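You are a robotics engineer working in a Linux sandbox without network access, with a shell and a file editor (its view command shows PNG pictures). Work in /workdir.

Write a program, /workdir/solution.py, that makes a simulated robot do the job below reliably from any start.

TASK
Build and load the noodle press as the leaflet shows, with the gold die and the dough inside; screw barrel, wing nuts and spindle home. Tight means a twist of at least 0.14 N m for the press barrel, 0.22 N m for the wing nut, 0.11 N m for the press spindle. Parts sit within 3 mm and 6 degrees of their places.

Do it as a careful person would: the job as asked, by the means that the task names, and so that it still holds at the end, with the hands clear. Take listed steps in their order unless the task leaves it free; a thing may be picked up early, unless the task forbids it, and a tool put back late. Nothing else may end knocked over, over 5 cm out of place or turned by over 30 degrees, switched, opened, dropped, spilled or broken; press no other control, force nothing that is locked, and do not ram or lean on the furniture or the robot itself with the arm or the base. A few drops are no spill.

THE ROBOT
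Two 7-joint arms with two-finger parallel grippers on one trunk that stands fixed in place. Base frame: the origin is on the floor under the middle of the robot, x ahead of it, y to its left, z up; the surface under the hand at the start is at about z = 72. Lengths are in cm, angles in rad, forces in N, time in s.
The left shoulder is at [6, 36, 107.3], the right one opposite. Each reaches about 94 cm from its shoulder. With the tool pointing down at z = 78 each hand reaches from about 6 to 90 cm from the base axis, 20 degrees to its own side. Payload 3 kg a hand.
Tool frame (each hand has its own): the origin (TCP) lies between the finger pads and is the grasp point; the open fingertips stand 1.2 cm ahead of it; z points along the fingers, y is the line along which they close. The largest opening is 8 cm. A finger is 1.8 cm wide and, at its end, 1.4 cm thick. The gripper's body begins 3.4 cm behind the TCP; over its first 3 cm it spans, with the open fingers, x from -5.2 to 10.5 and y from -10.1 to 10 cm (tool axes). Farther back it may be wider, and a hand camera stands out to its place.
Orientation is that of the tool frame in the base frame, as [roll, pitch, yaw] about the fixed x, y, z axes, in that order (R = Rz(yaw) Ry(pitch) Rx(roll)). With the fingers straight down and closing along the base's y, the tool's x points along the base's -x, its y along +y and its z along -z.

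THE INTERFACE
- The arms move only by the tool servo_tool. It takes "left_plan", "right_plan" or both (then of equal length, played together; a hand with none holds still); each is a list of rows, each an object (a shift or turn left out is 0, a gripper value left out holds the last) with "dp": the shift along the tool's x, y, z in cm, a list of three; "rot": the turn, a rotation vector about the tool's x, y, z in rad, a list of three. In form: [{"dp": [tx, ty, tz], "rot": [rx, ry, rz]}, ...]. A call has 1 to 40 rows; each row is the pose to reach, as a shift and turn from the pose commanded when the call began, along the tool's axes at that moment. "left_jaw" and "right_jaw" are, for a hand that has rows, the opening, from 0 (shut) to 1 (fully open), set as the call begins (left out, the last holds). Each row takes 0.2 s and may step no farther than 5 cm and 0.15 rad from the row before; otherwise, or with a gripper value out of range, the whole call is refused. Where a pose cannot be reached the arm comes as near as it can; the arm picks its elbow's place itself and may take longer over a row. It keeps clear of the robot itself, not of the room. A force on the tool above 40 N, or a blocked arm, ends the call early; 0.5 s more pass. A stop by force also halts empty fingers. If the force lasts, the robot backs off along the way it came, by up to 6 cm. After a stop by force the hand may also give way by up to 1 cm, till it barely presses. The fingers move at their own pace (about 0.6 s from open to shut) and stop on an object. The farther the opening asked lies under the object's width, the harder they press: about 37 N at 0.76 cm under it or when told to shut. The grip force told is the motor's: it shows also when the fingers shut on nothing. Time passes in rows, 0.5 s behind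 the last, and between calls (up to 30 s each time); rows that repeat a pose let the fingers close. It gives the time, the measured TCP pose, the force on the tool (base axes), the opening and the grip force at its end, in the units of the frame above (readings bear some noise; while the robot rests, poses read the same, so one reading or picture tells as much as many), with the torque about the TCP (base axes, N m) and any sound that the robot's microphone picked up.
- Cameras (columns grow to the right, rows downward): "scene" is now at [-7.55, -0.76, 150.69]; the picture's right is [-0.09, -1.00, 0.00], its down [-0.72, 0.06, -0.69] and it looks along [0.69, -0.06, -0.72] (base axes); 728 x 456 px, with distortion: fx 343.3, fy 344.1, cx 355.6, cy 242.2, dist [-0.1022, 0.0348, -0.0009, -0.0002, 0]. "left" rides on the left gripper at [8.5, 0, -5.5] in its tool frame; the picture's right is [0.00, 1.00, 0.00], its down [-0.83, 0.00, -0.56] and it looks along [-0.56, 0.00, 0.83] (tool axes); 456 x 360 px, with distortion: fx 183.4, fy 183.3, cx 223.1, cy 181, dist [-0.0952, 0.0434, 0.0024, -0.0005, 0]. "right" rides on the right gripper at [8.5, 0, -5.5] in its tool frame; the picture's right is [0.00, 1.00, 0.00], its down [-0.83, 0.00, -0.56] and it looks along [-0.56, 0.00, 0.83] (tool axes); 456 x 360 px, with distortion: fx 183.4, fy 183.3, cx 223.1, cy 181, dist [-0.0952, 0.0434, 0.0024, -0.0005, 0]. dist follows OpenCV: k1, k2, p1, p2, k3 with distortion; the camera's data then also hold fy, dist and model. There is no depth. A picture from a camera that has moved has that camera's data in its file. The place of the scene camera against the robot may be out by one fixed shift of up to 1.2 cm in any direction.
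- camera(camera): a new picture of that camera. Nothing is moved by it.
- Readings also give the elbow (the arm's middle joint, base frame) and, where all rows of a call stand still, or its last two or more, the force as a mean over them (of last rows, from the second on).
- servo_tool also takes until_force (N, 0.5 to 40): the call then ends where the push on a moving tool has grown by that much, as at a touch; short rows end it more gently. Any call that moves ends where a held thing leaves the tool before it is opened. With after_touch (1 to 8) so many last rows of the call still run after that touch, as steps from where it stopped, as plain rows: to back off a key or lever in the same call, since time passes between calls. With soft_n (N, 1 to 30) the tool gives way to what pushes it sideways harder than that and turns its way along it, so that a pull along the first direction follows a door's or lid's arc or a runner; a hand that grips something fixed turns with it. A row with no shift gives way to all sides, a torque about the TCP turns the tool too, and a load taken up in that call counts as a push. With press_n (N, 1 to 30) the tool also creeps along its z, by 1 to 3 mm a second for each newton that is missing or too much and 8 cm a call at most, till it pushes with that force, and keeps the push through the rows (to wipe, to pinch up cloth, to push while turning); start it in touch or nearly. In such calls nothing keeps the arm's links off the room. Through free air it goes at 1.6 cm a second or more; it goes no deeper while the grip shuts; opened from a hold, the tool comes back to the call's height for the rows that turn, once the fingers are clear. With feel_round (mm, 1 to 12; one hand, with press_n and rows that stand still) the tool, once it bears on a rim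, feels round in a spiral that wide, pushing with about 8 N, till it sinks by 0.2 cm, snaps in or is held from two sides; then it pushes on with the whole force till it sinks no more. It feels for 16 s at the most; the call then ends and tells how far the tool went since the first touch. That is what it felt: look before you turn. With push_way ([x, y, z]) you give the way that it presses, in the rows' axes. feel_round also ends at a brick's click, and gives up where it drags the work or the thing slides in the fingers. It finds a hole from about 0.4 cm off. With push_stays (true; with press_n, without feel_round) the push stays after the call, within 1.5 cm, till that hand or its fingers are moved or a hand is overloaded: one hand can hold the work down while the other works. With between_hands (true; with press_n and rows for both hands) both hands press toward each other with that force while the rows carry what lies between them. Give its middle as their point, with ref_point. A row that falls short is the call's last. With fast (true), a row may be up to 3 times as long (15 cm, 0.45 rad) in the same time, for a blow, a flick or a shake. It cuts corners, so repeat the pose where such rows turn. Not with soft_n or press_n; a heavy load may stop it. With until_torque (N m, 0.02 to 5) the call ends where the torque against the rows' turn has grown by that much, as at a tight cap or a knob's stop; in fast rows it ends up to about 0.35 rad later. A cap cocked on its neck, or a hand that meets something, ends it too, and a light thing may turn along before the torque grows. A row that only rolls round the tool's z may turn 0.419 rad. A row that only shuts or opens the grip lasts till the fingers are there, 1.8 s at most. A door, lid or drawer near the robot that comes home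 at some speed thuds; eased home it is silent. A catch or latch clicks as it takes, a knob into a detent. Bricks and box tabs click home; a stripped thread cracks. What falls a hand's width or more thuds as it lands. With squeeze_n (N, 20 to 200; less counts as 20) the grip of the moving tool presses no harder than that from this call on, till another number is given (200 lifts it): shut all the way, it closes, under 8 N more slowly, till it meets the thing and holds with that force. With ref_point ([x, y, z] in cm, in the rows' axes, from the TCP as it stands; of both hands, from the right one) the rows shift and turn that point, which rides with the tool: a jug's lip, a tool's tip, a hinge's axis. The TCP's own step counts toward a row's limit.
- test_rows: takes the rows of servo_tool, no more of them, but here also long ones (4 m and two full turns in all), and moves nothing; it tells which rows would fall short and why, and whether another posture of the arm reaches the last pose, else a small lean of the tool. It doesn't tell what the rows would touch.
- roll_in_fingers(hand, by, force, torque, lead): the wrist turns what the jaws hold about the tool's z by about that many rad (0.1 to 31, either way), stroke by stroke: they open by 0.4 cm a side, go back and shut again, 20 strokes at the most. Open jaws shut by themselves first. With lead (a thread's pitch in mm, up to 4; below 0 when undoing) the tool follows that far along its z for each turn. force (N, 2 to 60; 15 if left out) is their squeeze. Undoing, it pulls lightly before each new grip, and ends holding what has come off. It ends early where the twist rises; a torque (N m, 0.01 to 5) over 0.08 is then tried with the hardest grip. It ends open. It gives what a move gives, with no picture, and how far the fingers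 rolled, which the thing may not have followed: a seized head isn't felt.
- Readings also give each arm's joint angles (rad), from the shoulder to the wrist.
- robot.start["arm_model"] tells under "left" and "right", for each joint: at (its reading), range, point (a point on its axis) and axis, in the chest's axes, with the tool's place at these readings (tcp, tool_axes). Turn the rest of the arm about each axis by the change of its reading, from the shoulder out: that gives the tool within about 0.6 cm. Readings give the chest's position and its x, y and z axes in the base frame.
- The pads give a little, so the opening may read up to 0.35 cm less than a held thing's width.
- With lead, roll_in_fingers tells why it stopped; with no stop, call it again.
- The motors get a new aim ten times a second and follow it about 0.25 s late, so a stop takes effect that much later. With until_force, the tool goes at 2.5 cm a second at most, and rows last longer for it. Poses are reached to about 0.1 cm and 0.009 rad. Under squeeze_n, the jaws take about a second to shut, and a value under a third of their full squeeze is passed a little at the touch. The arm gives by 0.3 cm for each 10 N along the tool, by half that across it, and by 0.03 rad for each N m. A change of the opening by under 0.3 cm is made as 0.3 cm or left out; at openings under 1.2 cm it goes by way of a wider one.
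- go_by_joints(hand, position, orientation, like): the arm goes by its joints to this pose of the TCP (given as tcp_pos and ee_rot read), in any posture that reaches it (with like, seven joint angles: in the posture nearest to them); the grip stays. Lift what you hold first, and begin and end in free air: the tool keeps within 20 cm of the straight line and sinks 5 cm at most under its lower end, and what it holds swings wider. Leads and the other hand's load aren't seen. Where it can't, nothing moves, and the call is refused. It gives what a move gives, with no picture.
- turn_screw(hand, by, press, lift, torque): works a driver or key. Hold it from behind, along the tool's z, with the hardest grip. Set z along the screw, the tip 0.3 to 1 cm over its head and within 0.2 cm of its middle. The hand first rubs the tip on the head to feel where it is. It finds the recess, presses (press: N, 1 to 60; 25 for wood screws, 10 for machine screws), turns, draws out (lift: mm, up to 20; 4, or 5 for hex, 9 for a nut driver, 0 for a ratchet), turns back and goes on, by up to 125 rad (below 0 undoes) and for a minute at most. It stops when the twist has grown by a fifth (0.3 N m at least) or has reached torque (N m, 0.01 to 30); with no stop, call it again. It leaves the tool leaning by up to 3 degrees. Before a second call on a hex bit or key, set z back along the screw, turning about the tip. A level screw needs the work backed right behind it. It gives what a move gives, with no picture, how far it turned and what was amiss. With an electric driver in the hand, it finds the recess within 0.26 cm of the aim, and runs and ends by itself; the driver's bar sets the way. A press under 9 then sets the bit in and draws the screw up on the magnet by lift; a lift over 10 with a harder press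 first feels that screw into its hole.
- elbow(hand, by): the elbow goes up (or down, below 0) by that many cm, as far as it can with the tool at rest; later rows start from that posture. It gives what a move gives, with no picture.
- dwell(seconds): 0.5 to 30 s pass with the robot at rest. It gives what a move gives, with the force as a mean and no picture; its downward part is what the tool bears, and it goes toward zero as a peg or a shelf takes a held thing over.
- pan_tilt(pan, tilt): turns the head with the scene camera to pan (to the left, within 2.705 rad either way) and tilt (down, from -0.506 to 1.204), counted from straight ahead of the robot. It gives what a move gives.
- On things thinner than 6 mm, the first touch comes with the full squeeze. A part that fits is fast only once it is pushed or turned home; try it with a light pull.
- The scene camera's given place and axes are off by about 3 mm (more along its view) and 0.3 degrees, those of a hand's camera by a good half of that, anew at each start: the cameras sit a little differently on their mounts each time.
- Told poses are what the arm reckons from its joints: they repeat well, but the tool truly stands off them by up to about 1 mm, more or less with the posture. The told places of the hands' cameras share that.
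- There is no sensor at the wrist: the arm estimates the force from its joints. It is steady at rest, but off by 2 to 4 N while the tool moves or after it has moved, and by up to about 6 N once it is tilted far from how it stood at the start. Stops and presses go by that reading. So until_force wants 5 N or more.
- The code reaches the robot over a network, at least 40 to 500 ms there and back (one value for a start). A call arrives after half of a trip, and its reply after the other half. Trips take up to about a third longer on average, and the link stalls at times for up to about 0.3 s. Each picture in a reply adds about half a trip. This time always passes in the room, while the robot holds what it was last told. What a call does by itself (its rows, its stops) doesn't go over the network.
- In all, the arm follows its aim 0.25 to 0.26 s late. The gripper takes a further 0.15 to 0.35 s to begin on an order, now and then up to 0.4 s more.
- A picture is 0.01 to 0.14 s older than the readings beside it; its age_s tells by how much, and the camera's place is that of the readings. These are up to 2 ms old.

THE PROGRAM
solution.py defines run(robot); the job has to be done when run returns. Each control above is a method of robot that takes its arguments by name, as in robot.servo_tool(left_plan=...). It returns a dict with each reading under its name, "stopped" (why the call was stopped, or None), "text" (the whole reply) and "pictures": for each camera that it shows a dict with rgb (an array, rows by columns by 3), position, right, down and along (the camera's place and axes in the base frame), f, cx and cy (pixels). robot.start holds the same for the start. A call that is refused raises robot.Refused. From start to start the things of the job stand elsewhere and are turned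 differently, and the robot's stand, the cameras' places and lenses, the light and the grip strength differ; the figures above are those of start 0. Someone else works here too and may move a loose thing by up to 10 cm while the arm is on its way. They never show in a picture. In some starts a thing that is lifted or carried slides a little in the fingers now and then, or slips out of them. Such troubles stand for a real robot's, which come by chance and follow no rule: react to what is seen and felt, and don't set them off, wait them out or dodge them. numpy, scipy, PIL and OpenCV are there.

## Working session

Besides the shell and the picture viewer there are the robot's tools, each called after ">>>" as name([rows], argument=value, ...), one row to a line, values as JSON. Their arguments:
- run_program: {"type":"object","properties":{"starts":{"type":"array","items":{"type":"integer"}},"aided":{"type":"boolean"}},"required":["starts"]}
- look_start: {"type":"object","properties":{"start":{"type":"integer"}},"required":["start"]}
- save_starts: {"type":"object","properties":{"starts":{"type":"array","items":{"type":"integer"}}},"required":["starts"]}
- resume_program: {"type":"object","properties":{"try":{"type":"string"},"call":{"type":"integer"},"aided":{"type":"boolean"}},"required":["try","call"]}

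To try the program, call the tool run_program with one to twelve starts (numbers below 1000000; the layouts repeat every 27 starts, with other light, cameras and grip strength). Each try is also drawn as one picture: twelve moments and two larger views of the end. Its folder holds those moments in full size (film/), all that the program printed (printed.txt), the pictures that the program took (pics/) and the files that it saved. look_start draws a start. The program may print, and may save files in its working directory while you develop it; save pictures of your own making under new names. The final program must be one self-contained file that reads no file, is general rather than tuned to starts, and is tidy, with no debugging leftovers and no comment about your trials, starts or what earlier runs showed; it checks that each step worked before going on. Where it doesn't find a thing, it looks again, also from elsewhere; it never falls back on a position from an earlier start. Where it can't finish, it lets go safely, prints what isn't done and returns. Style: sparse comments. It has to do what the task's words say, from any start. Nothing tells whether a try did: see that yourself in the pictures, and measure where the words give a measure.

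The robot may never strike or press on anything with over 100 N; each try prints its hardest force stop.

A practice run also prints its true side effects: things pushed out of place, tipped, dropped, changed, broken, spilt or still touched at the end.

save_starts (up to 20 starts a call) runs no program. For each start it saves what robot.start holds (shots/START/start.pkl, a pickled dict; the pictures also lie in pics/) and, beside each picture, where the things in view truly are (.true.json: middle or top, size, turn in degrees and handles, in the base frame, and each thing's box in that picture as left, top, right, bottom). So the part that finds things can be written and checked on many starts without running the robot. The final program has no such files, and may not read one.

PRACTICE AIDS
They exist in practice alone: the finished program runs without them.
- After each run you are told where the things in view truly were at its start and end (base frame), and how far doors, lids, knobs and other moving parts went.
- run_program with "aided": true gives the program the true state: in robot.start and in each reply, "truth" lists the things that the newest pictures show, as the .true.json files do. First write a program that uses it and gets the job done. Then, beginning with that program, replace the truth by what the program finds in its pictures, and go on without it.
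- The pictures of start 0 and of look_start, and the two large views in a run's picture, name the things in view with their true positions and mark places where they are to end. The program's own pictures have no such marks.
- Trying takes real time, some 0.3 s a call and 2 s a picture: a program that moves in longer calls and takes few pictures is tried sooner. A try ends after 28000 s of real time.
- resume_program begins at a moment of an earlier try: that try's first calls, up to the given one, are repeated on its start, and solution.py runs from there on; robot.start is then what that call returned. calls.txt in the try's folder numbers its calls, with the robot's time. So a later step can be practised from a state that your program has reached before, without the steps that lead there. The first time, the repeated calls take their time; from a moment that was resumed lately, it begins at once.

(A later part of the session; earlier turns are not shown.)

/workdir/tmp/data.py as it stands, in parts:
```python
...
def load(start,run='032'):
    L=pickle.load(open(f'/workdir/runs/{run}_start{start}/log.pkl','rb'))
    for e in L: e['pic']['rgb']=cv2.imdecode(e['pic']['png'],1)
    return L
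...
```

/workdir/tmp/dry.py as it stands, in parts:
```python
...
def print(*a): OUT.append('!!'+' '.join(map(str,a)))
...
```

```bash
cd /workdir; F='stroke\|more screw\|survey\|again\|out of reach\|elbow\|look \|held \|stand stand\|sweep'; grep -v "$F" runs/051_start75/log.txt | sed -n '18,200p' | cut -c1-170
```

```text
== cup at call 104
 234 #108 v26 both cup 0.95 [ 61.86 -23.29  74.4 ] t0 ERR [-0.14  0.11  0.  ] t0 0.97 0.93
 234 #108 v26 move cup 0.75 [ 61.86 -23.29  74.4 ] t0 right hold((0, 0, 0), 5.5, 'seat') False
 242 #111 v26 grip cup 5.66 19.50 [ 0.04 -0.02  0.02]
!! cup: the cup slipped in the fingers
 247 #116 v27 lost cup 1.02 [ 61.87 -23.34  74.4 ] t0 ERR [-0.13  0.06  0.  ] t0 [np.float64(1.0152745899452198)]
== cup at call 116
 251 #120 v29 both cup 0.95 [ 61.86 -23.29  74.4 ] t0 ERR [-0.14  0.11  0.  ] t0 0.98 0.92
 251 #120 v29 move cup 0.75 [ 61.86 -23.29  74.4 ] t0 right hold((0, 0, 0), 5.5, 'seat') False
 258 #123 v29 grip cup 5.42 17.70 [ 0.06 -0.02 -0.08]
 267 #128 v30 lower cup -0.08 [75.2  -3.32 75.32] t0 [-2.3, -0.3, 1.6]
 270 #131 v31 seated cup 0.92 [75.24 -3.34 75.32] t1 ERR [-0.06  0.06 -0.08] t0 [-0.02 -0.03 -0.08]
== bridge at call 131
 281 #136 v33 both bridge 0.98 [81.98 18.56 74.63] t0 y-90.2 ERR [-0.02  0.06  0.03] t0 y-90 0.99 0.97
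 281 #136 v33 move bridge 0.00 [81.98 18.56 74.63] t0 y-90.2 left hold((0, -2.03, 0), 1.75, 'seat') False
 288 #139 v33 grip bridge 1.78 39.10 [-0.03 -0.05  0.03]
 297 #144 v34 lower bridge 9.00 [75.28 -3.18 89.01] t0 y-94.9 [-0.4, -0.3, -2.0]
 307 #145 v34 felt bridge 0.97 [75.34 -3.3  80.96] t0 y-95.3 [ 0.08 -0.07  0.97] [-0.1, 0.3, -2.1]
 309 #146 v34 lower bridge -0.02 [75.31 -3.29 79.98] t0 y-95.1 [3.1, -1.7, 2.6]
 312 #149 v35 seated bridge 0.84 [75.3  -3.29 80.03] t0 y-95.1 ERR [0.   0.01 0.03] t0 y-95 [-0.03  0.04  0.03]
== die at call 149
 318 #153 v37 both die 0.78 [66.51 13.24 73.1 ] t0 ERR [0.01 0.04 0.  ] t0 1.05 0.51
 318 #153 v37 move die 1.50 [66.51 13.24 73.1 ] t0 left hold((0, 0, 0), 3.6, 'seat') False
!! die: the fingers did not get down beside the die
== die at call 158
 329 #162 v39 both die 0.67 [66.49 13.22 73.1 ] t0 ERR [-0.01  0.02  0.  ] t0 0.82 0.51
 329 #162 v39 move die 3.85 [66.49 13.22 73.1 ] t0 left hold((0, 0, 0), 3.6, 'seat') False
 338 #165 v39 grip die 3.43 38.40 [ 0.11 -0.09  0.41]
 349 #172 v40 lower die 0.09 [75.3  -3.4  80.79] t0 [0.4, 1.3, -0.1]
 351 #175 v41 seated die 0.95 [75.29 -3.27 80.8 ] t1 ERR [-0.01  0.03  0.1 ] t0 [-0.    0.09  0.1 ]
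== barrel at call 175
 363 #180 v43 both barrel 0.91 [63.06 -7.18 75.5 ] t0 ERR [-0.14  0.12  0.  ] t0 0.91 0.90
 363 #180 v43 move barrel 2.25 [63.06 -7.18 75.5 ] t0 right hold((0, 0, 0), 4.0, 'seat') False
 370 #183 v43 grip barrel 4.06 39.10 [ 0.09 -0.03 -0.02]
!! barrel: the barrel slipped in the fingers
 375 #188 v44 lost barrel 0.95 [62.38 -7.86 75.5 ] t0 ERR [-0.12  0.04  0.  ] t0 [np.float64(0.95391413510158)]
== barrel at call 188
 379 #192 v46 both barrel 0.92 [62.34 -7.83 75.5 ] t0 ERR [-0.16  0.07  0.  ] t0 0.94 0.91
 379 #192 v46 move barrel 2.25 [62.34 -7.83 75.5 ] t0 right hold((0, 0, 0), 4.0, 'seat') False
 387 #195 v46 grip barrel 4.01 38.50 [-0.03 -0.   -0.  ]
!! barrel: the barrel slipped in the fingers
 392 #200 v47 lost barrel 0.93 [62.42 -7.94 75.5 ] t0 ERR [-0.08 -0.04  0.  ] t0 [np.float64(0.9329053227555073)]
== barrel at call 200
 396 #204 v49 both barrel 0.92 [62.37 -7.84 75.5 ] t0 ERR [-0.13  0.06  0.  ] t0 0.95 0.90
 396 #204 v49 move barrel 2.25 [62.37 -7.84 75.5 ] t0 right hold((0, 0, 0), 4.0, 'seat') False
 404 #207 v49 grip barrel 3.96 39.40 [ 0.03 -0.03 -0.09]
 413 #214 v50 lower barrel 0.30 [75.2  -3.29 83.4 ] t1 [-1.6, 2.5, 1.9]
   > stop: stopped in row 9 (right hand): the torque grew by the amount asked; the commanded pose is now the measured one
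 501 #263 v51 seated barrel 0.75 [75.16 -3.43 83.1 ] t1 ERR [-0.04 -0.03 -0.  ] t0 [-0.02  0.   -0.  ]
== dough at call 263
 505 #267 v53 both dough 0.79 [61.82 -0.1  74.2 ] t0 ERR [-0.18  0.1   0.  ] t0 0.90 0.68
 505 #267 v53 move dough 0.00 [61.82 -0.1  74.2 ] t0 right hold((0, 0, 0), 2.78, 'seat') False
 518 #276 v53 pinch dough 2.95 2.90 0.00 0.60 0.20
 525 #281 v53 pinch dough 2.95 2.90 0.20 1.00 0.40
 536 #290 v53 pinch dough 2.95 2.90 0.00 0.10 0.00
 547 #299 v53 pinch dough 2.95 2.90 0.00 0.00 0.20
 559 #308 v53 pinch dough 2.95 2.90 0.10 0.00 0.20
!! dough: the fingers did not feel the dough
== dough at call 309
 564 #313 v55 both dough 0.74 [61.73 -0.23 74.2 ] t0 ERR [-0.17 -0.03  0.  ] t0 0.82 0.66
 564 #313 v55 move dough 0.00 [61.73 -0.23 74.2 ] t0 right hold((0, 0, 0), 2.78, 'seat') False
 576 #320 v55 pinch dough 2.95 2.88 1.00 0.60 0.00
 582 #325 v55 pinch dough 2.95 2.88 1.00 0.70 0.50
 582 #325 v55 grip dough 2.88 0.50 [ 0.03  0.04 -0.02]
 592 #333 v57 lower dough 3.77 [75.1  -3.38 86.57] t0 [0.4, 0.0, -1.4]
 594 #336 v58 bore dough 0.09 8
== piston at call 336
 600 #340 v60 both piston 0.94 [ 89.42 -32.7   73.66] t15 ERR [ 0.02  0.1  -0.14] t14 0.96 0.96
 600 #340 v60 move piston 6.10 [ 89.42 -32.7   73.66] t15 right hold((0, 0, 0), 1.68, 'seat') [ 73.44 -24.71  75.55]
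 607 #343 v60 grip piston 1.68 39.10 [-0.06 -0.03  0.06]
 627 #354 v62 both piston 0.94 [ 73.32 -24.7   74.1 ] t0 ERR [-0.18  0.1   0.  ] t0 0.95 0.92
 627 #354 v62 move piston 2.25 [ 73.32 -24.7   74.1 ] t0 right hold((0, 0, 0), 1.68, 'seat') False
 633 #357 v62 grip piston 1.68 38.70 [-0.01 -0.02 -0.  ]
 645 #364 v63 lower piston 0.27 [75.25 -3.42 86.17] t0 [-0.5, 1.4, -2.3]
 648 #367 v64 seated piston 0.50 [75.18 -3.41 85.84] t0 ERR [-0.12  0.09 -0.06] t0 [ 0.02 -0.   -0.06]
== yoke at call 367
 657 #372 v66 both yoke 1.02 [73.   18.58 74.39] t0 y-90.2 ERR [ 0.    0.08 -0.01] t0 y-90 1.02 1.02
 657 #372 v66 move yoke 0.00 [73.   18.58 74.39] t0 y-90.2 left hold((0, 0, 0), 3.0, 'seat') False
 666 #375 v66 grip yoke 2.98 39.20 [ 0.02  0.03 -0.02]
 677 #382 v68 lower yoke 0.02 [75.23 -3.35 88.82] t0 y-99.7 [-2.1, 2.0, 4.7]
 680 #385 v69 seated yoke 1.01 [75.22 -3.32 88.8 ] t0 y-99.8 ERR [0.02 0.08 0.  ] t0 y-100 [-0.04  0.02  0.  ]
== nut at call 385
 691 #390 v71 both nut 0.71 [64.38  7.84 73.42] t90 ERR [-0.22  0.04  0.02] t90 y-1 0.72 0.70
 691 #390 v71 move nut 3.06 [64.38  7.84 73.42] t90 right hold((0, 0, -0.25), 1.56, '') [61.9   7.36 73.92]
 703 #393 v71 grip nut 1.44 39.00 [-0.01 -0.02 -0.06]
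 720 #403 v73 both nut 0.83 [62.04  7.06 73.42] t90 ERR [0.14 0.06 0.02] t90 y-47 0.82 0.85
 720 #403 v73 move nut 14.80 [62.04  7.06 73.42] t90 left hold((0, 0, 0.75), 3.7, 'tip') [62.72  7.62 74.75]
 728 #406 v73 grip nut 3.58 38.70 [0.04 0.03 0.02]
 745 #416 v75 both nut 0.75 [62.87  7.41 73.65] t0 ERR [-0.03  0.11  0.05] t0 y-78 0.77 0.80
 745 #416 v75 move nut 2.33 [62.87  7.41 73.65] t0 left hold((0, 0, 0), 3.8, 'seat') False
!! nut: the fingers did not get down beside the nut
== nut at call 421
 758 #425 v77 both nut 0.56 [62.96  7.41 73.65] t0 ERR [0.06 0.11 0.05] t0 y-78 0.59 0.59
 758 #425 v77 move nut 9.33 [62.96  7.41 73.65] t0 left hold((0, 0, 0), 3.8, 'seat') False
!! nut: the fingers did not get down beside the nut
== nut at call 430
 770 #434 v79 both nut 0.58 [62.96  7.4  73.65] t0 ERR [0.06 0.1  0.05] t0 y-78 0.63 0.59
 770 #434 v79 move nut 16.33 [62.96  7.4  73.65] t0 left hold((0, 0, 0), 3.8, 'seat') False
!! nut: the fingers did not get down beside the nut
 799 #458 v87 board board 1.01 [72.93 -2.95 72.6 ] t0 ERR [-0.07  0.05 -1.1 ] t0
== nut at call 458
 819 #463 v89 both nut 0.68 [62.83  7.35 73.65] t0 ERR [-0.07  0.05  0.05] t0 y-78 0.72 0.71
 819 #463 v89 move nut 5.18 [62.83  7.35 73.65] t0 left hold((0, 0, 0), 3.8, 'seat') [63.02  7.18 74.5 ]
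 829 #466 v89 grip nut 3.70 38.20 [ 0.03  0.01 -0.04]
!! nut: the nut slipped in the fingers
 834 #471 v90 lost nut 0.62 [63.31  6.22 73.3 ] t123 ERR [-0.09  0.02  0.  ] t123 y28 [np.float64(0.619053772380549)]
== nut at call 471
 847 #477 v92 both nut 0.55 [63.39  6.28 73.3 ] t123 ERR [-0.01  0.08  0.  ] t123 y28 0.61 0.55
 847 #477 v92 move nut 15.99 [63.39  6.28 73.3 ] t123 right hold((0, 0, -0.25), 1.56, '') [63.17  1.71 74.15]
 855 #480 v92 grip nut 1.08 38.40 [0.01 0.04 0.19]
 878 #491 v94 both nut 0.74 [62.98  1.57 73.42] t90 ERR [0.08 0.07 0.02] t90 y-68 0.72 0.75
 878 #491 v94 move nut 13.93 [62.98  1.57 73.42] t90 left hold((0, 0, 0.75), 3.7, 'tip') [61.49  1.88 74.75]
 886 #494 v94 grip nut 3.60 39.00 [-0.04  0.04 -0.08]
 903 #504 v96 both nut 0.67 [61.48  1.87 73.65] t0 ERR [-0.02  0.07  0.05] t0 y43 0.71 0.69
 903 #504 v96 move nut 0.00 [61.48  1.87 73.65] t0 left hold((0, 0, 0), 3.8, 'seat') False
 911 #507 v96 grip nut 3.72 38.90 [ 0.02  0.04 -0.05]
 924 #515 v97 lower nut 0.85 [76.41  3.35 91.3 ] t0 [-0.4, 0.7, 0.9]
   > stop: stopped in row 11 (left hand): the torque grew by the amount asked; the commanded pose is now the measured one
1013 #545 v98 seated nut 0.62 [76.6   3.48 90.54] t0 ERR [0.2  0.08 0.14] t0 y43 [ 0.03 -0.06  0.09]
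== nut at call 545
1024 #551 v100 both nut 0.73 [ 62.59 -15.2   73.42] t90 ERR [-0.11  0.1   0.02] t90 y97 0.77 0.68
1024 #551 v100 move nut 6.91 [ 62.59 -15.2   73.42] t90 right hold((0, 0, -0.25), 1.56, '') [ 62.79 -23.23  74.08]
1035 #554 v100 grip nut 1.44 38.40 [0.06 0.02 0.06]
1049 #563 v102 both nut 0.76 [ 63.22 -23.31  73.42] t90 ERR [-0.08 -0.01  0.02] t90 y90 0.78 0.74
1049 #563 v102 move nut 16.40 [ 63.22 -23.31  73.42] t90 right hold((0, 0, 0.75), 3.7, 'tip') [ 62.72 -23.73  74.76]
1057 #566 v102 grip nut 3.60 39.30 [-0.01 -0.04  0.01]
1074 #576 v104 both nut 0.60 [ 62.91 -23.74  73.65] t0 ERR [-0.09 -0.04  0.05] t0 y164 0.61 0.65
1074 #576 v104 move nut 0.00 [ 62.91 -23.74  73.65] t0 right hold((0, 0, 0), 3.8, 'seat') False
1082 #579 v104 grip nut 3.72 39.10 [-0.02  0.04 -0.  ]
1092 #586 v106 lower nut 1.50 [ 73.95 -10.27  91.95] t0 [-1.3, 1.0, -0.9]
1100 #587 v106 felt nut 0.78 [ 74.31 -10.17  91.23] t0 [0.35 0.12 0.78] [-1.2, 1.6, -1.8]
   > stop: stopped in row 10 (right hand): the torque grew by the amount asked; the commanded pose is now the measured one
1193 #620 v107 seated nut 0.64 [ 73.91 -10.28  90.44] t0 ERR [-0.19  0.12  0.04] t0 y-169 [-0.12  0.14 -0.01]
== spindle at call 620
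1202 #625 v109 both spindle 0.46 [60.33 15.36 75.64] t180 ERR [-0.07 -0.04 -0.06] t180 y-56 0.63 0.47
1202 #625 v109 move spindle 10.37 [60.33 15.36 75.64] t180 right hold((0, 0, -0.6), 1.0, 'tip') [ 67.27 -31.01  75.01]
1212 #629 v109 grip spindle 1.08 38.70 [ 0.03 -0.04  0.06]
1234 #640 v111 both spindle 0.57 [ 67.81 -31.34  74.53] t90 ERR [ 0.31 -0.34  0.53] t74 y-172 0.58 0.64
1234 #640 v111 move spindle 3.84 [ 67.81 -31.34  74.53] t90 right hold((0, 0, 2.45), 4.2, 'tip') [ 82.36 -29.01  79.05]
1241 #643 v111 grip spindle 4.42 38.90 [ 0.06 -0.05  0.09]
1250 #647 v112 block block 0.77 [ 82.61 -28.79  72.41] t0 139.43
1257 #651 v112 lower spindle 2.30 [ 82.65 -28.88  78.2 ] t0 [-0.9, 0.8, 1.1]
1274 #652 v112 felt spindle 2.32 [ 82.88 -28.28  78.22] t0 [0.27 0.5  2.32] [-3.0, 2.6, 4.6]
1276 #653 v112 lower spindle 2.32 [ 82.89 -28.29  78.22] t0 [-1.0, 0.6, 0.2]
1293 #654 v112 felt spindle 2.27 [ 83.58 -28.36  78.17] t0 [0.95 0.43 2.27] [-1.0, 3.4, 5.4]
1294 #656 v113 block block 0.75 [ 82.57 -28.82  72.43] t0 131.80
1298 #659 v113 lower spindle 2.42 [ 82.51 -28.77  78.32] t0 [0.6, 2.4, 0.3]
1304 #660 v113 felt spindle -0.18 [ 82.3  -28.95  75.72] t1 [-0.27 -0.09 -0.18] [0.5, 1.6, 1.7]
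1314 #668 v115 both spindle 0.50 [ 82.49 -28.85  75.66] t0 ERR [-0.01  0.05 -0.24] t0 y62 0.14 0.28
1314 #668 v115 move spindle 0.00 [ 82.49 -28.85  75.66] t0 right hold((0, 0, 2.35), 4.2, 'seat') False
1320 #671 v115 grip spindle 4.42 39.00 [ 0.06 -0.04 -0.01]
1341 #682 v117 lower spindle 0.47 [75.08 -3.28 91.06] t0 [-1.3, 0.1, -0.6]
   > stop: stopped in row 23 (right hand): the torque grew by the amount asked; the commanded pose is now the measured one
1409 #707 v118 seated spindle 0.43 [75.2  -3.38 90.49] t1 ERR [-0.1   0.12 -0.11] t0 y11 [-0.    0.21 -0.11]
!! The press is built and loaded.
```

```bash
cd /workdir; cat > tmp/rd.py <<'E'
import pickle,sys,numpy as np
np.set_printoptions(precision=2,suppress=True,linewidth=220)
R=pickle.load(open(f'/workdir/runs/{sys.argv[1]}/readings.pkl','rb'))
for a,b in zip(sys.argv[2::2],sys.argv[3::2]):
  for r in R:
    if int(a)<=r['call']<=int(b):
        o={k.split('_')[-1] if k.endswith(('plan','jaw')) else k:(round(v*8,2) if k.endswith('jaw') else round(v,1) if isinstance(v,float) else v) for k,v in r['opts'].items() if k!='push_way'}
        print(r['call'],r['name'][:5],r['hand'],o,*([np.array(r['tcp_pos']),'F',np.array(r['contact_force']),'o',r['opening'],'g',r['grasp_force']]+([np.array(r['joint angles']),np.array(r['ee_rot'])] if 'J' in sys.argv[0] else []) if r['hand'] else []),(r['stopped'] or '')[:70])
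  print()
E
cp tmp/rd.py tmp/rdJ.py; python3 tmp/rdJ.py 051_start75 152 164 416 421 425 430; python3 tmp/rd.py 051_start75 268 326 | cut -c1-150
```

```text
152 servo left {'plan': 4, 'jaw': 5.2} [66.47 13.13 79.17] F [-0.2  1.1 -0.2] o 5.18 g 0.0 [ 0.39  0.7  -0.03  1.82  0.04  0.62 -0.45] [-3.14  0.    2.36] 
154 servo left {'plan': 2, 'jaw': 5.2} [66.45 13.25 79.17] F [-0.2  1.1 -0.1] o 5.18 g 0.1 [ 0.39  0.7  -0.03  1.82  0.04  0.62 -0.45] [-3.14  0.    2.36] 
155 servo left {'until_force': 6.1, 'plan': 14} [66.57 13.26 75.25] F [0.  1.1 0.9] o 5.18 g 0.4 [ 0.39  0.79 -0.03  1.78  0.03  0.57 -0.44] [ 3.14 -0.    2.36] stopped in row 11 (left hand): the force on the tool changed by as muc
156 servo left {'until_force': 8.0, 'plan': 6} [66.61 13.28 75.22] F [-0.2  0.9  1.3] o 5.18 g 0.0 [ 0.39  0.79 -0.03  1.79  0.03  0.56 -0.45] [3.13 0.01 2.35] stopped in row 4 (left hand): the force on the tool changed by as much
157 servo left {'until_force': 10.0, 'plan': 6} [66.54 13.27 75.21] F [-0.4  1.5  1.1] o 5.18 g 0.7 [ 0.39  0.79 -0.03  1.78  0.04  0.58 -0.45] [-3.14 -0.01  2.36] stopped in row 4 (left hand): the force on the tool changed by as much
158 servo left {'plan': 2} [66.37 13.21 80.16] F [ 0.5  0.9 -0.9] o 5.18 g 0.1 [ 0.39  0.68 -0.03  1.82  0.03  0.65 -0.44] [-3.14 -0.01  2.36] 
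159 servo left {'plan': 5, 'jaw': 8.0} [66.49 13.25 85.14] F [ 0.1  1.5 -0.8] o 7.99 g 0.1 [ 0.47  0.59 -0.12  1.83  0.1   0.73  0.03] [-3.14 -0.01  2.88] 
161 servo left {'plan': 3, 'jaw': 5.2} [66.56 13.2  79.17] F [-0.3  0.4 -0.3] o 5.18 g 0.1 [ 0.46  0.7  -0.1   1.81  0.11  0.62  0.02] [3.14 0.01 2.87] 
163 servo left {'plan': 2, 'jaw': 5.2} [66.55 13.23 79.16] F [-0.6  0.4 -1.3] o 5.18 g 0.1 [ 0.46  0.7  -0.1   1.81  0.11  0.64  0.03] [-3.14 -0.    2.88] 
164 servo left {'until_force': 7.3, 'plan': 14} [66.48 13.26 74.14] F [0.7 0.8 0.9] o 5.18 g 0.0 [ 0.45  0.81 -0.09  1.78  0.12  0.55  0.03] [-3.14  0.    2.88] 

417 servo left {'plan': 7, 'jaw': 5.2} [62.83  7.34 79.44] F [ 0.7  1.2 -0.3] o 5.21 g 0.0 [ 0.45  0.67  0.02  1.86 -0.03  0.61 -2.46] [-3.14 -0.    0.19] 
418 servo left {'until_force': 6.3, 'plan': 14} [62.89  7.41 75.46] F [-0.4 -0.1  1.1] o 5.21 g 0.0 [ 0.44  0.76  0.02  1.83 -0.04  0.55 -2.45] [-3.14 -0.    0.2 ] stopped in row 11 (left hand): the force on the tool changed by as muc
419 servo left {'until_force': 8.0, 'plan': 3} [62.88  7.41 75.47] F [-1.1  0.3  0.7] o 5.21 g 0.2 [ 0.44  0.76  0.02  1.83 -0.04  0.55 -2.45] [-3.14  0.    0.2 ] stopped in row 3 (left hand): the force on the tool changed by as much
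420 servo left {'until_force': 10.0, 'plan': 3} [62.92  7.45 75.46] F [-0.7  1.4  2.7] o 5.21 g 0.0 [ 0.44  0.76  0.03  1.83 -0.04  0.56 -2.45] [-3.14  0.    0.21] stopped in row 3 (left hand): the force on the tool changed by as much
421 servo left {'plan': 2} [62.86  7.49 80.42] F [ 0.8 -0.2 -0.7] o 5.21 g 0.0 [ 0.42  0.65  0.04  1.87 -0.04  0.62 -2.45] [3.14 0.   0.21] 

426 servo left {'plan': 2, 'jaw': 5.2} [62.95  7.46 79.48] F [-0.1  1.4 -0.3] o 5.21 g 0.2 [ 0.43  0.67  0.03  1.86 -0.04  0.61 -2.45] [ 3.14 -0.    0.2 ] 
427 servo left {'until_force': 6.3, 'plan': 14} [62.99  7.43 75.47] F [-0.7  0.6  0.1] o 5.21 g 0.1 [ 0.43  0.76  0.03  1.83 -0.05  0.55 -2.44] [-3.14 -0.    0.2 ] stopped in row 11 (left hand): the force on the tool changed by as muc
428 servo left {'until_force': 8.0, 'plan': 3} [62.98  7.46 75.41] F [-0.7  0.8 -0.9] o 5.21 g 0.1 [ 0.44  0.76  0.03  1.83 -0.06  0.56 -2.43] [-3.13 -0.    0.21] stopped in row 3 (left hand): the force on the tool changed by as much
429 servo left {'until_force': 10.9, 'plan': 3} [63.01  7.44 75.42] F [-0.8  1.4  0.2] o 5.21 g 0.1 [ 0.43  0.76  0.04  1.82 -0.06  0.56 -2.44] [-3.13  0.    0.2 ] stopped in row 3 (left hand): the force on the tool changed by as much
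430 servo left {'plan': 2} [62.95  7.49 80.49] F [1.2 0.8 0. ] o 5.21 g 0.0 [ 0.41  0.65  0.06  1.87 -0.06  0.62 -2.44] [3.14 0.   0.2 ] 

268 servo right {'plan': 2, 'jaw': 4.6} [61.88 -0.13 80.04] F [-0.5  1.5 -0.9] o 4.58 g 0.0 
269 servo right {'until_force': 6.9, 'plan': 14} [61.78 -0.13 74.99] F [ 0.  -0.2 -1.9] o 4.58 g 0.1 
270 servo right {'squeeze_n': 200, 'plan': 2, 'jaw': 3.7} [61.77 -0.11 75.01] F [ 0.2  0.7 -1.5] o 3.7 g 0.2 
271 servo right {'plan': 2, 'jaw': 3.12} [61.77 -0.11 75.01] F [ 0.1  0.7 -1.5] o 3.1 g 0.1 
272 servo right {'squeeze_n': 200, 'plan': 2, 'jaw': 3.73} [61.77 -0.11 75.01] F [ 0.2  0.7 -1.4] o 3.7 g 0.1 
273 servo right {'plan': 2, 'jaw': 3.14} [61.77 -0.11 75.01] F [ 0.2  0.8 -1.5] o 3.19 g 0.1 
274 servo right {'plan': 2, 'jaw': 2.97} [61.77 -0.11 75.01] F [ 0.2  0.7 -1.4] o 2.9 g 0.0 
275 dwell None {'seconds': 0.5} 
276 dwell None {'seconds': 0.5} 
277 servo right {'squeeze_n': 200, 'plan': 2, 'jaw': 3.76} [61.78 -0.11 75.01] F [ 0.1  0.8 -1.5] o 3.79 g 0.0 
278 servo right {'plan': 2, 'jaw': 3.16} [61.78 -0.11 75.02] F [ 0.1  0.7 -1.5] o 3.19 g 0.1 
279 servo right {'plan': 2, 'jaw': 2.97} [61.78 -0.11 75.02] F [ 0.2  0.7 -1.5] o 2.9 g 0.2 
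280 dwell None {'seconds': 0.5} 
281 dwell None {'seconds': 0.5} 
282 servo right {'squeeze_n': 200, 'plan': 2, 'jaw': 3.79} [61.78 -0.11 75.02] F [ 0.2  0.7 -1.5] o 3.79 g 0.1 
283 servo right {'plan': 2, 'jaw': 3.12} [61.78 -0.11 75.02] F [ 0.2  0.6 -1.4] o 3.1 g 0.0 
284 servo right {'squeeze_n': 200, 'plan': 2, 'jaw': 3.7} [61.78 -0.11 75.02] F [ 0.2  0.6 -1.3] o 3.7 g 0.0 
285 servo right {'plan': 2, 'jaw': 3.14} [61.78 -0.11 75.02] F [ 0.2  0.7 -1.3] o 3.1 g 0.1 
286 servo right {'squeeze_n': 200, 'plan': 2, 'jaw': 3.73} [61.78 -0.11 75.02] F [ 0.3  0.7 -1.4] o 3.7 g 0.1 
287 servo right {'plan': 2, 'jaw': 3.16} [61.78 -0.11 75.02] F [ 0.2  0.7 -1.4] o 3.19 g 0.0 
288 servo right {'plan': 2, 'jaw': 2.97} [61.78 -0.11 75.02] F [ 0.1  0.6 -1.4] o 2.9 g 0.0 
289 dwell None {'seconds': 0.5} 
290 dwell None {'seconds': 0.5} 
291 servo right {'squeeze_n': 200, 'plan': 2, 'jaw': 3.76} [61.78 -0.11 75.02] F [ 0.1  0.6 -1.4] o 3.79 g 0.1 
292 servo right {'plan': 2, 'jaw': 3.12} [61.77 -0.11 75.02] F [ 0.1  0.6 -1.4] o 3.1 g 0.1 
293 servo right {'squeeze_n': 200, 'plan': 2, 'jaw': 3.79} [61.78 -0.11 75.02] F [ 0.1  0.6 -1.3] o 3.79 g 0.0 
294 servo right {'plan': 2, 'jaw': 3.14} [61.78 -0.11 75.02] F [ 0.2  0.6 -1.4] o 3.1 g 0.0 
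295 servo right {'squeeze_n': 200, 'plan': 2, 'jaw': 3.7} [61.78 -0.11 75.02] F [ 0.1  0.7 -1.4] o 3.7 g 0.0 
296 servo right {'plan': 2, 'jaw': 3.16} [61.78 -0.11 75.02] F [ 0.1  0.6 -1.3] o 3.19 g 0.1 
297 servo right {'plan': 2, 'jaw': 2.97} [61.78 -0.11 75.02] F [ 0.2  0.6 -1.3] o 2.9 g 0.0 
298 dwell None {'seconds': 0.5} 
299 dwell None {'seconds': 0.5} 
300 servo right {'squeeze_n': 200, 'plan': 2, 'jaw': 3.73} [61.78 -0.11 75.02] F [ 0.1  0.6 -1.4] o 3.7 g 0.1 
301 servo right {'plan': 2, 'jaw': 3.12} [61.78 -0.11 75.02] F [ 0.1  0.6 -1.3] o 3.1 g 0.1 
302 servo right {'squeeze_n': 200, 'plan': 2, 'jaw': 3.76} [61.78 -0.11 75.02] F [ 0.1  0.6 -1.3] o 3.79 g 0.0 
303 servo right {'plan': 2, 'jaw': 3.14} [61.78 -0.11 75.02] F [ 0.   0.6 -1.4] o 3.1 g 0.2 
304 servo right {'squeeze_n': 200, 'plan': 2, 'jaw': 3.79} [61.78 -0.11 75.02] F [ 0.1  0.6 -1.3] o 3.79 g 0.1 
305 servo right {'plan': 2, 'jaw': 3.16} [61.78 -0.11 75.02] F [ 0.1  0.6 -1.4] o 3.19 g 0.0 
306 servo right {'plan': 2, 'jaw': 2.97} [61.78 -0.11 75.02] F [ 0.1  0.6 -1.4] o 2.9 g 0.1 
307 dwell None {'seconds': 0.5} 
308 dwell None {'seconds': 0.5} 
309 servo right {'plan': 2} [61.83 -0.11 80.  ] F [-1.1 -0.8 -2.4] o 2.9 g 0.1 
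310 servo right {'plan': 7, 'jaw': 8.0} [61.77 -0.11 86.01] F [-0.6  1.  -1. ] o 7.97 g 0.0 
312 servo right {'plan': 4, 'jaw': 4.6} [61.84 -0.14 80.02] F [-1.5  0.5 -0.1] o 4.56 g 0.0 
314 servo right {'plan': 2, 'jaw': 4.6} [61.75 -0.27 79.98] F [-1.9 -0.3 -0.2] o 4.56 g 0.0 
315 servo right {'until_force': 6.2, 'plan': 14} [61.77 -0.14 74.99] F [-0.6  0.8 -0.6] o 4.56 g 0.0 
316 servo right {'squeeze_n': 200, 'plan': 2, 'jaw': 3.7} [61.76 -0.19 74.98] F [-1.4  2.3 -1.9] o 3.65 g 0.0 
317 servo right {'plan': 2, 'jaw': 3.12} [61.76 -0.19 74.98] F [-1.5  2.2 -1.9] o 3.17 g 0.2 
318 servo right {'plan': 2, 'jaw': 2.95} [61.76 -0.19 74.98] F [-1.4  2.2 -1.9] o 2.88 g 1.0 
319 dwell None {'seconds': 0.5} 
320 dwell None {'seconds': 0.5} 
321 servo right {'squeeze_n': 200, 'plan': 2, 'jaw': 3.73} [61.76 -0.19 74.98] F [-1.5  2.2 -1.9] o 3.77 g 0.0 
322 servo right {'plan': 2, 'jaw': 3.14} [61.76 -0.19 74.98] F [-1.5  2.1 -1.9] o 3.17 g 0.1 
323 servo right {'plan': 2, 'jaw': 2.95} [61.76 -0.19 74.98] F [-1.6  2.2 -2. ] o 2.88 g 1.0 
324 dwell None {'seconds': 0.5} 
325 dwell None {'seconds': 0.5} 
326 servo right {'plan': 3} [61.68 -0.2  79.42] F [-0.3  0.8 -1.2] o 2.88 g 1.0 
```

```bash
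cd /workdir; grep -h "pinch dough\|grip dough\|dough:" runs/051_*/log.txt | cut -c1-100; grep -B3 -A3 "did not" runs/051_start58/log.txt runs/051_start66/log.txt -h | cut -c1-170
```

```text
 422 #212 v47 pinch dough 2.95 2.87 0.60 0.20 0.70
 428 #217 v47 pinch dough 2.94 2.89 0.00 0.30 0.10
 439 #226 v47 pinch dough 2.94 2.91 0.10 0.40 0.20
 451 #235 v47 pinch dough 2.94 2.91 0.10 0.70 0.50
 457 #240 v47 pinch dough 2.94 2.82 0.30 0.30 0.70
 463 #245 v47 pinch dough 2.89 2.84 0.40 0.60 0.40
 470 #250 v47 pinch dough 2.89 2.86 0.50 0.10 0.10
!! dough: the fingers did not feel the dough
 486 #262 v49 pinch dough 2.95 2.86 0.30 1.00 0.60
 486 #262 v49 grip dough 2.86 0.60 [ 0.07 -0.03  0.04]
!! dough: the dough slipped out of the fingers
 509 #280 v53 pinch dough 2.95 2.87 0.30 0.50 0.70
 514 #285 v53 pinch dough 2.94 2.91 1.70 0.80 1.00
 514 #285 v53 grip dough 2.91 1.00 [-0.03  0.05  0.07]
 516 #240 v46 pinch dough 2.95 2.88 1.00 1.20 1.30
 516 #240 v46 grip dough 2.88 1.30 [-0.02 -0.01 -0.03]
 852 #413 v87 pinch dough 2.95 2.91 0.60 0.80 0.60
 852 #413 v87 grip dough 2.91 0.60 [ 0.04 -0.01  0.02]
 472 #246 v44 pinch dough 2.95 2.93 0.70 0.80 0.30
 472 #246 v44 grip dough 2.93 0.30 [ 0.02  0.08 -0.02]
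 283 #136 v29 pinch dough 2.95 2.88 0.40 0.80 0.40
 289 #141 v29 pinch dough 2.95 2.90 1.50 0.10 0.50
 289 #141 v29 grip dough 2.90 0.50 [ 0.03  0.05 -0.01]
 315 #134 v27 pinch dough 2.95 2.88 0.70 1.00 1.00
 315 #134 v27 grip dough 2.88 1.00 [-0.04  0.01  0.03]
 529 #244 v50 pinch dough 2.95 2.93 1.00 1.00 0.60
 529 #244 v50 grip dough 2.93 0.60 [ 0.05 -0.02 -0.01]
 359 #188 v35 pinch dough 2.95 2.95 1.00 0.50 1.10
 359 #188 v35 grip dough 2.95 1.10 [0.01 0.06 0.02]
 317 #162 v32 pinch dough 2.95 2.92 1.10 1.30 0.70
 317 #162 v32 grip dough 2.92 0.70 [-0.   -0.04 -0.03]
 112 #47 v13 pinch dough 2.95 2.88 1.00 0.20 1.10
 112 #47 v13 grip dough 2.88 1.10 [-0.02  0.07  0.02]
 518 #276 v53 pinch dough 2.95 2.90 0.00 0.60 0.20
 525 #281 v53 pinch dough 2.95 2.90 0.20 1.00 0.40
 536 #290 v53 pinch dough 2.95 2.90 0.00 0.10 0.00
 547 #299 v53 pinch dough 2.95 2.90 0.00 0.00 0.20
 559 #308 v53 pinch dough 2.95 2.90 0.10 0.00 0.20
!! dough: the fingers did not feel the dough
 576 #320 v55 pinch dough 2.95 2.88 1.00 0.60 0.00
 582 #325 v55 pinch dough 2.95 2.88 1.00 0.70 0.50
 582 #325 v55 grip dough 2.88 0.50 [ 0.03  0.04 -0.02]
 421 #212 v39 pinch dough 2.95 2.90 0.40 1.00 1.20
 421 #212 v39 grip dough 2.90 1.20 [-0.05 -0.02  0.03]
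 364 #160 v35 look die 0.67 [62.47  0.78 73.1 ] t0 ERR [-0.03 -0.12  0.  ] t0
 366 #162 v36 both die 0.71 [62.46  0.8  73.1 ] t0 ERR [-0.04 -0.1   0.  ] t0 0.67 0.76
 366 #162 v36 move die 1.50 [62.46  0.8  73.1 ] t0 right hold((0, 0, 0), 3.6, 'seat') False
!! die: the fingers did not get down beside the die
== die at call 167
 375 #169 v37 look die 0.79 [62.45  0.81 73.1 ] t0 ERR [-0.05 -0.09  0.  ] t0
 377 #171 v38 both die 0.85 [62.46  0.79 73.1 ] t0 ERR [-0.04 -0.11  0.  ] t0 0.80 0.91
--
 765 #382 v63 both spindle 0.59 [ 84.47 -45.77  75.5 ] t134 ERR [-0.43  3.83  1.6 ] t90 y-167 0.58 0.66
 765 #382 v63 move spindle 4.09 [ 84.47 -45.77  75.5 ] t134 right hold((0, 0, 0.3), 1.0, '') [ 72.2  -37.91  76.54]
 773 #385 v63 grip spindle 0.00 15.50 [ 0.03 -0.03 -0.03]
!! spindle: the fingers did not close on the spindle as planned
== spindle at call 387
 781 #390 v64 look spindle 0.32 [ 82.43 -47.9   74.68] t103 ERR [-3.07  3.2   1.28] t74 y-132
 786 #392 v65 look spindle 0.61 [ 85.64 -51.04  73.4 ] t73 ERR [0.14 0.06 0.  ] t74 y-132
```

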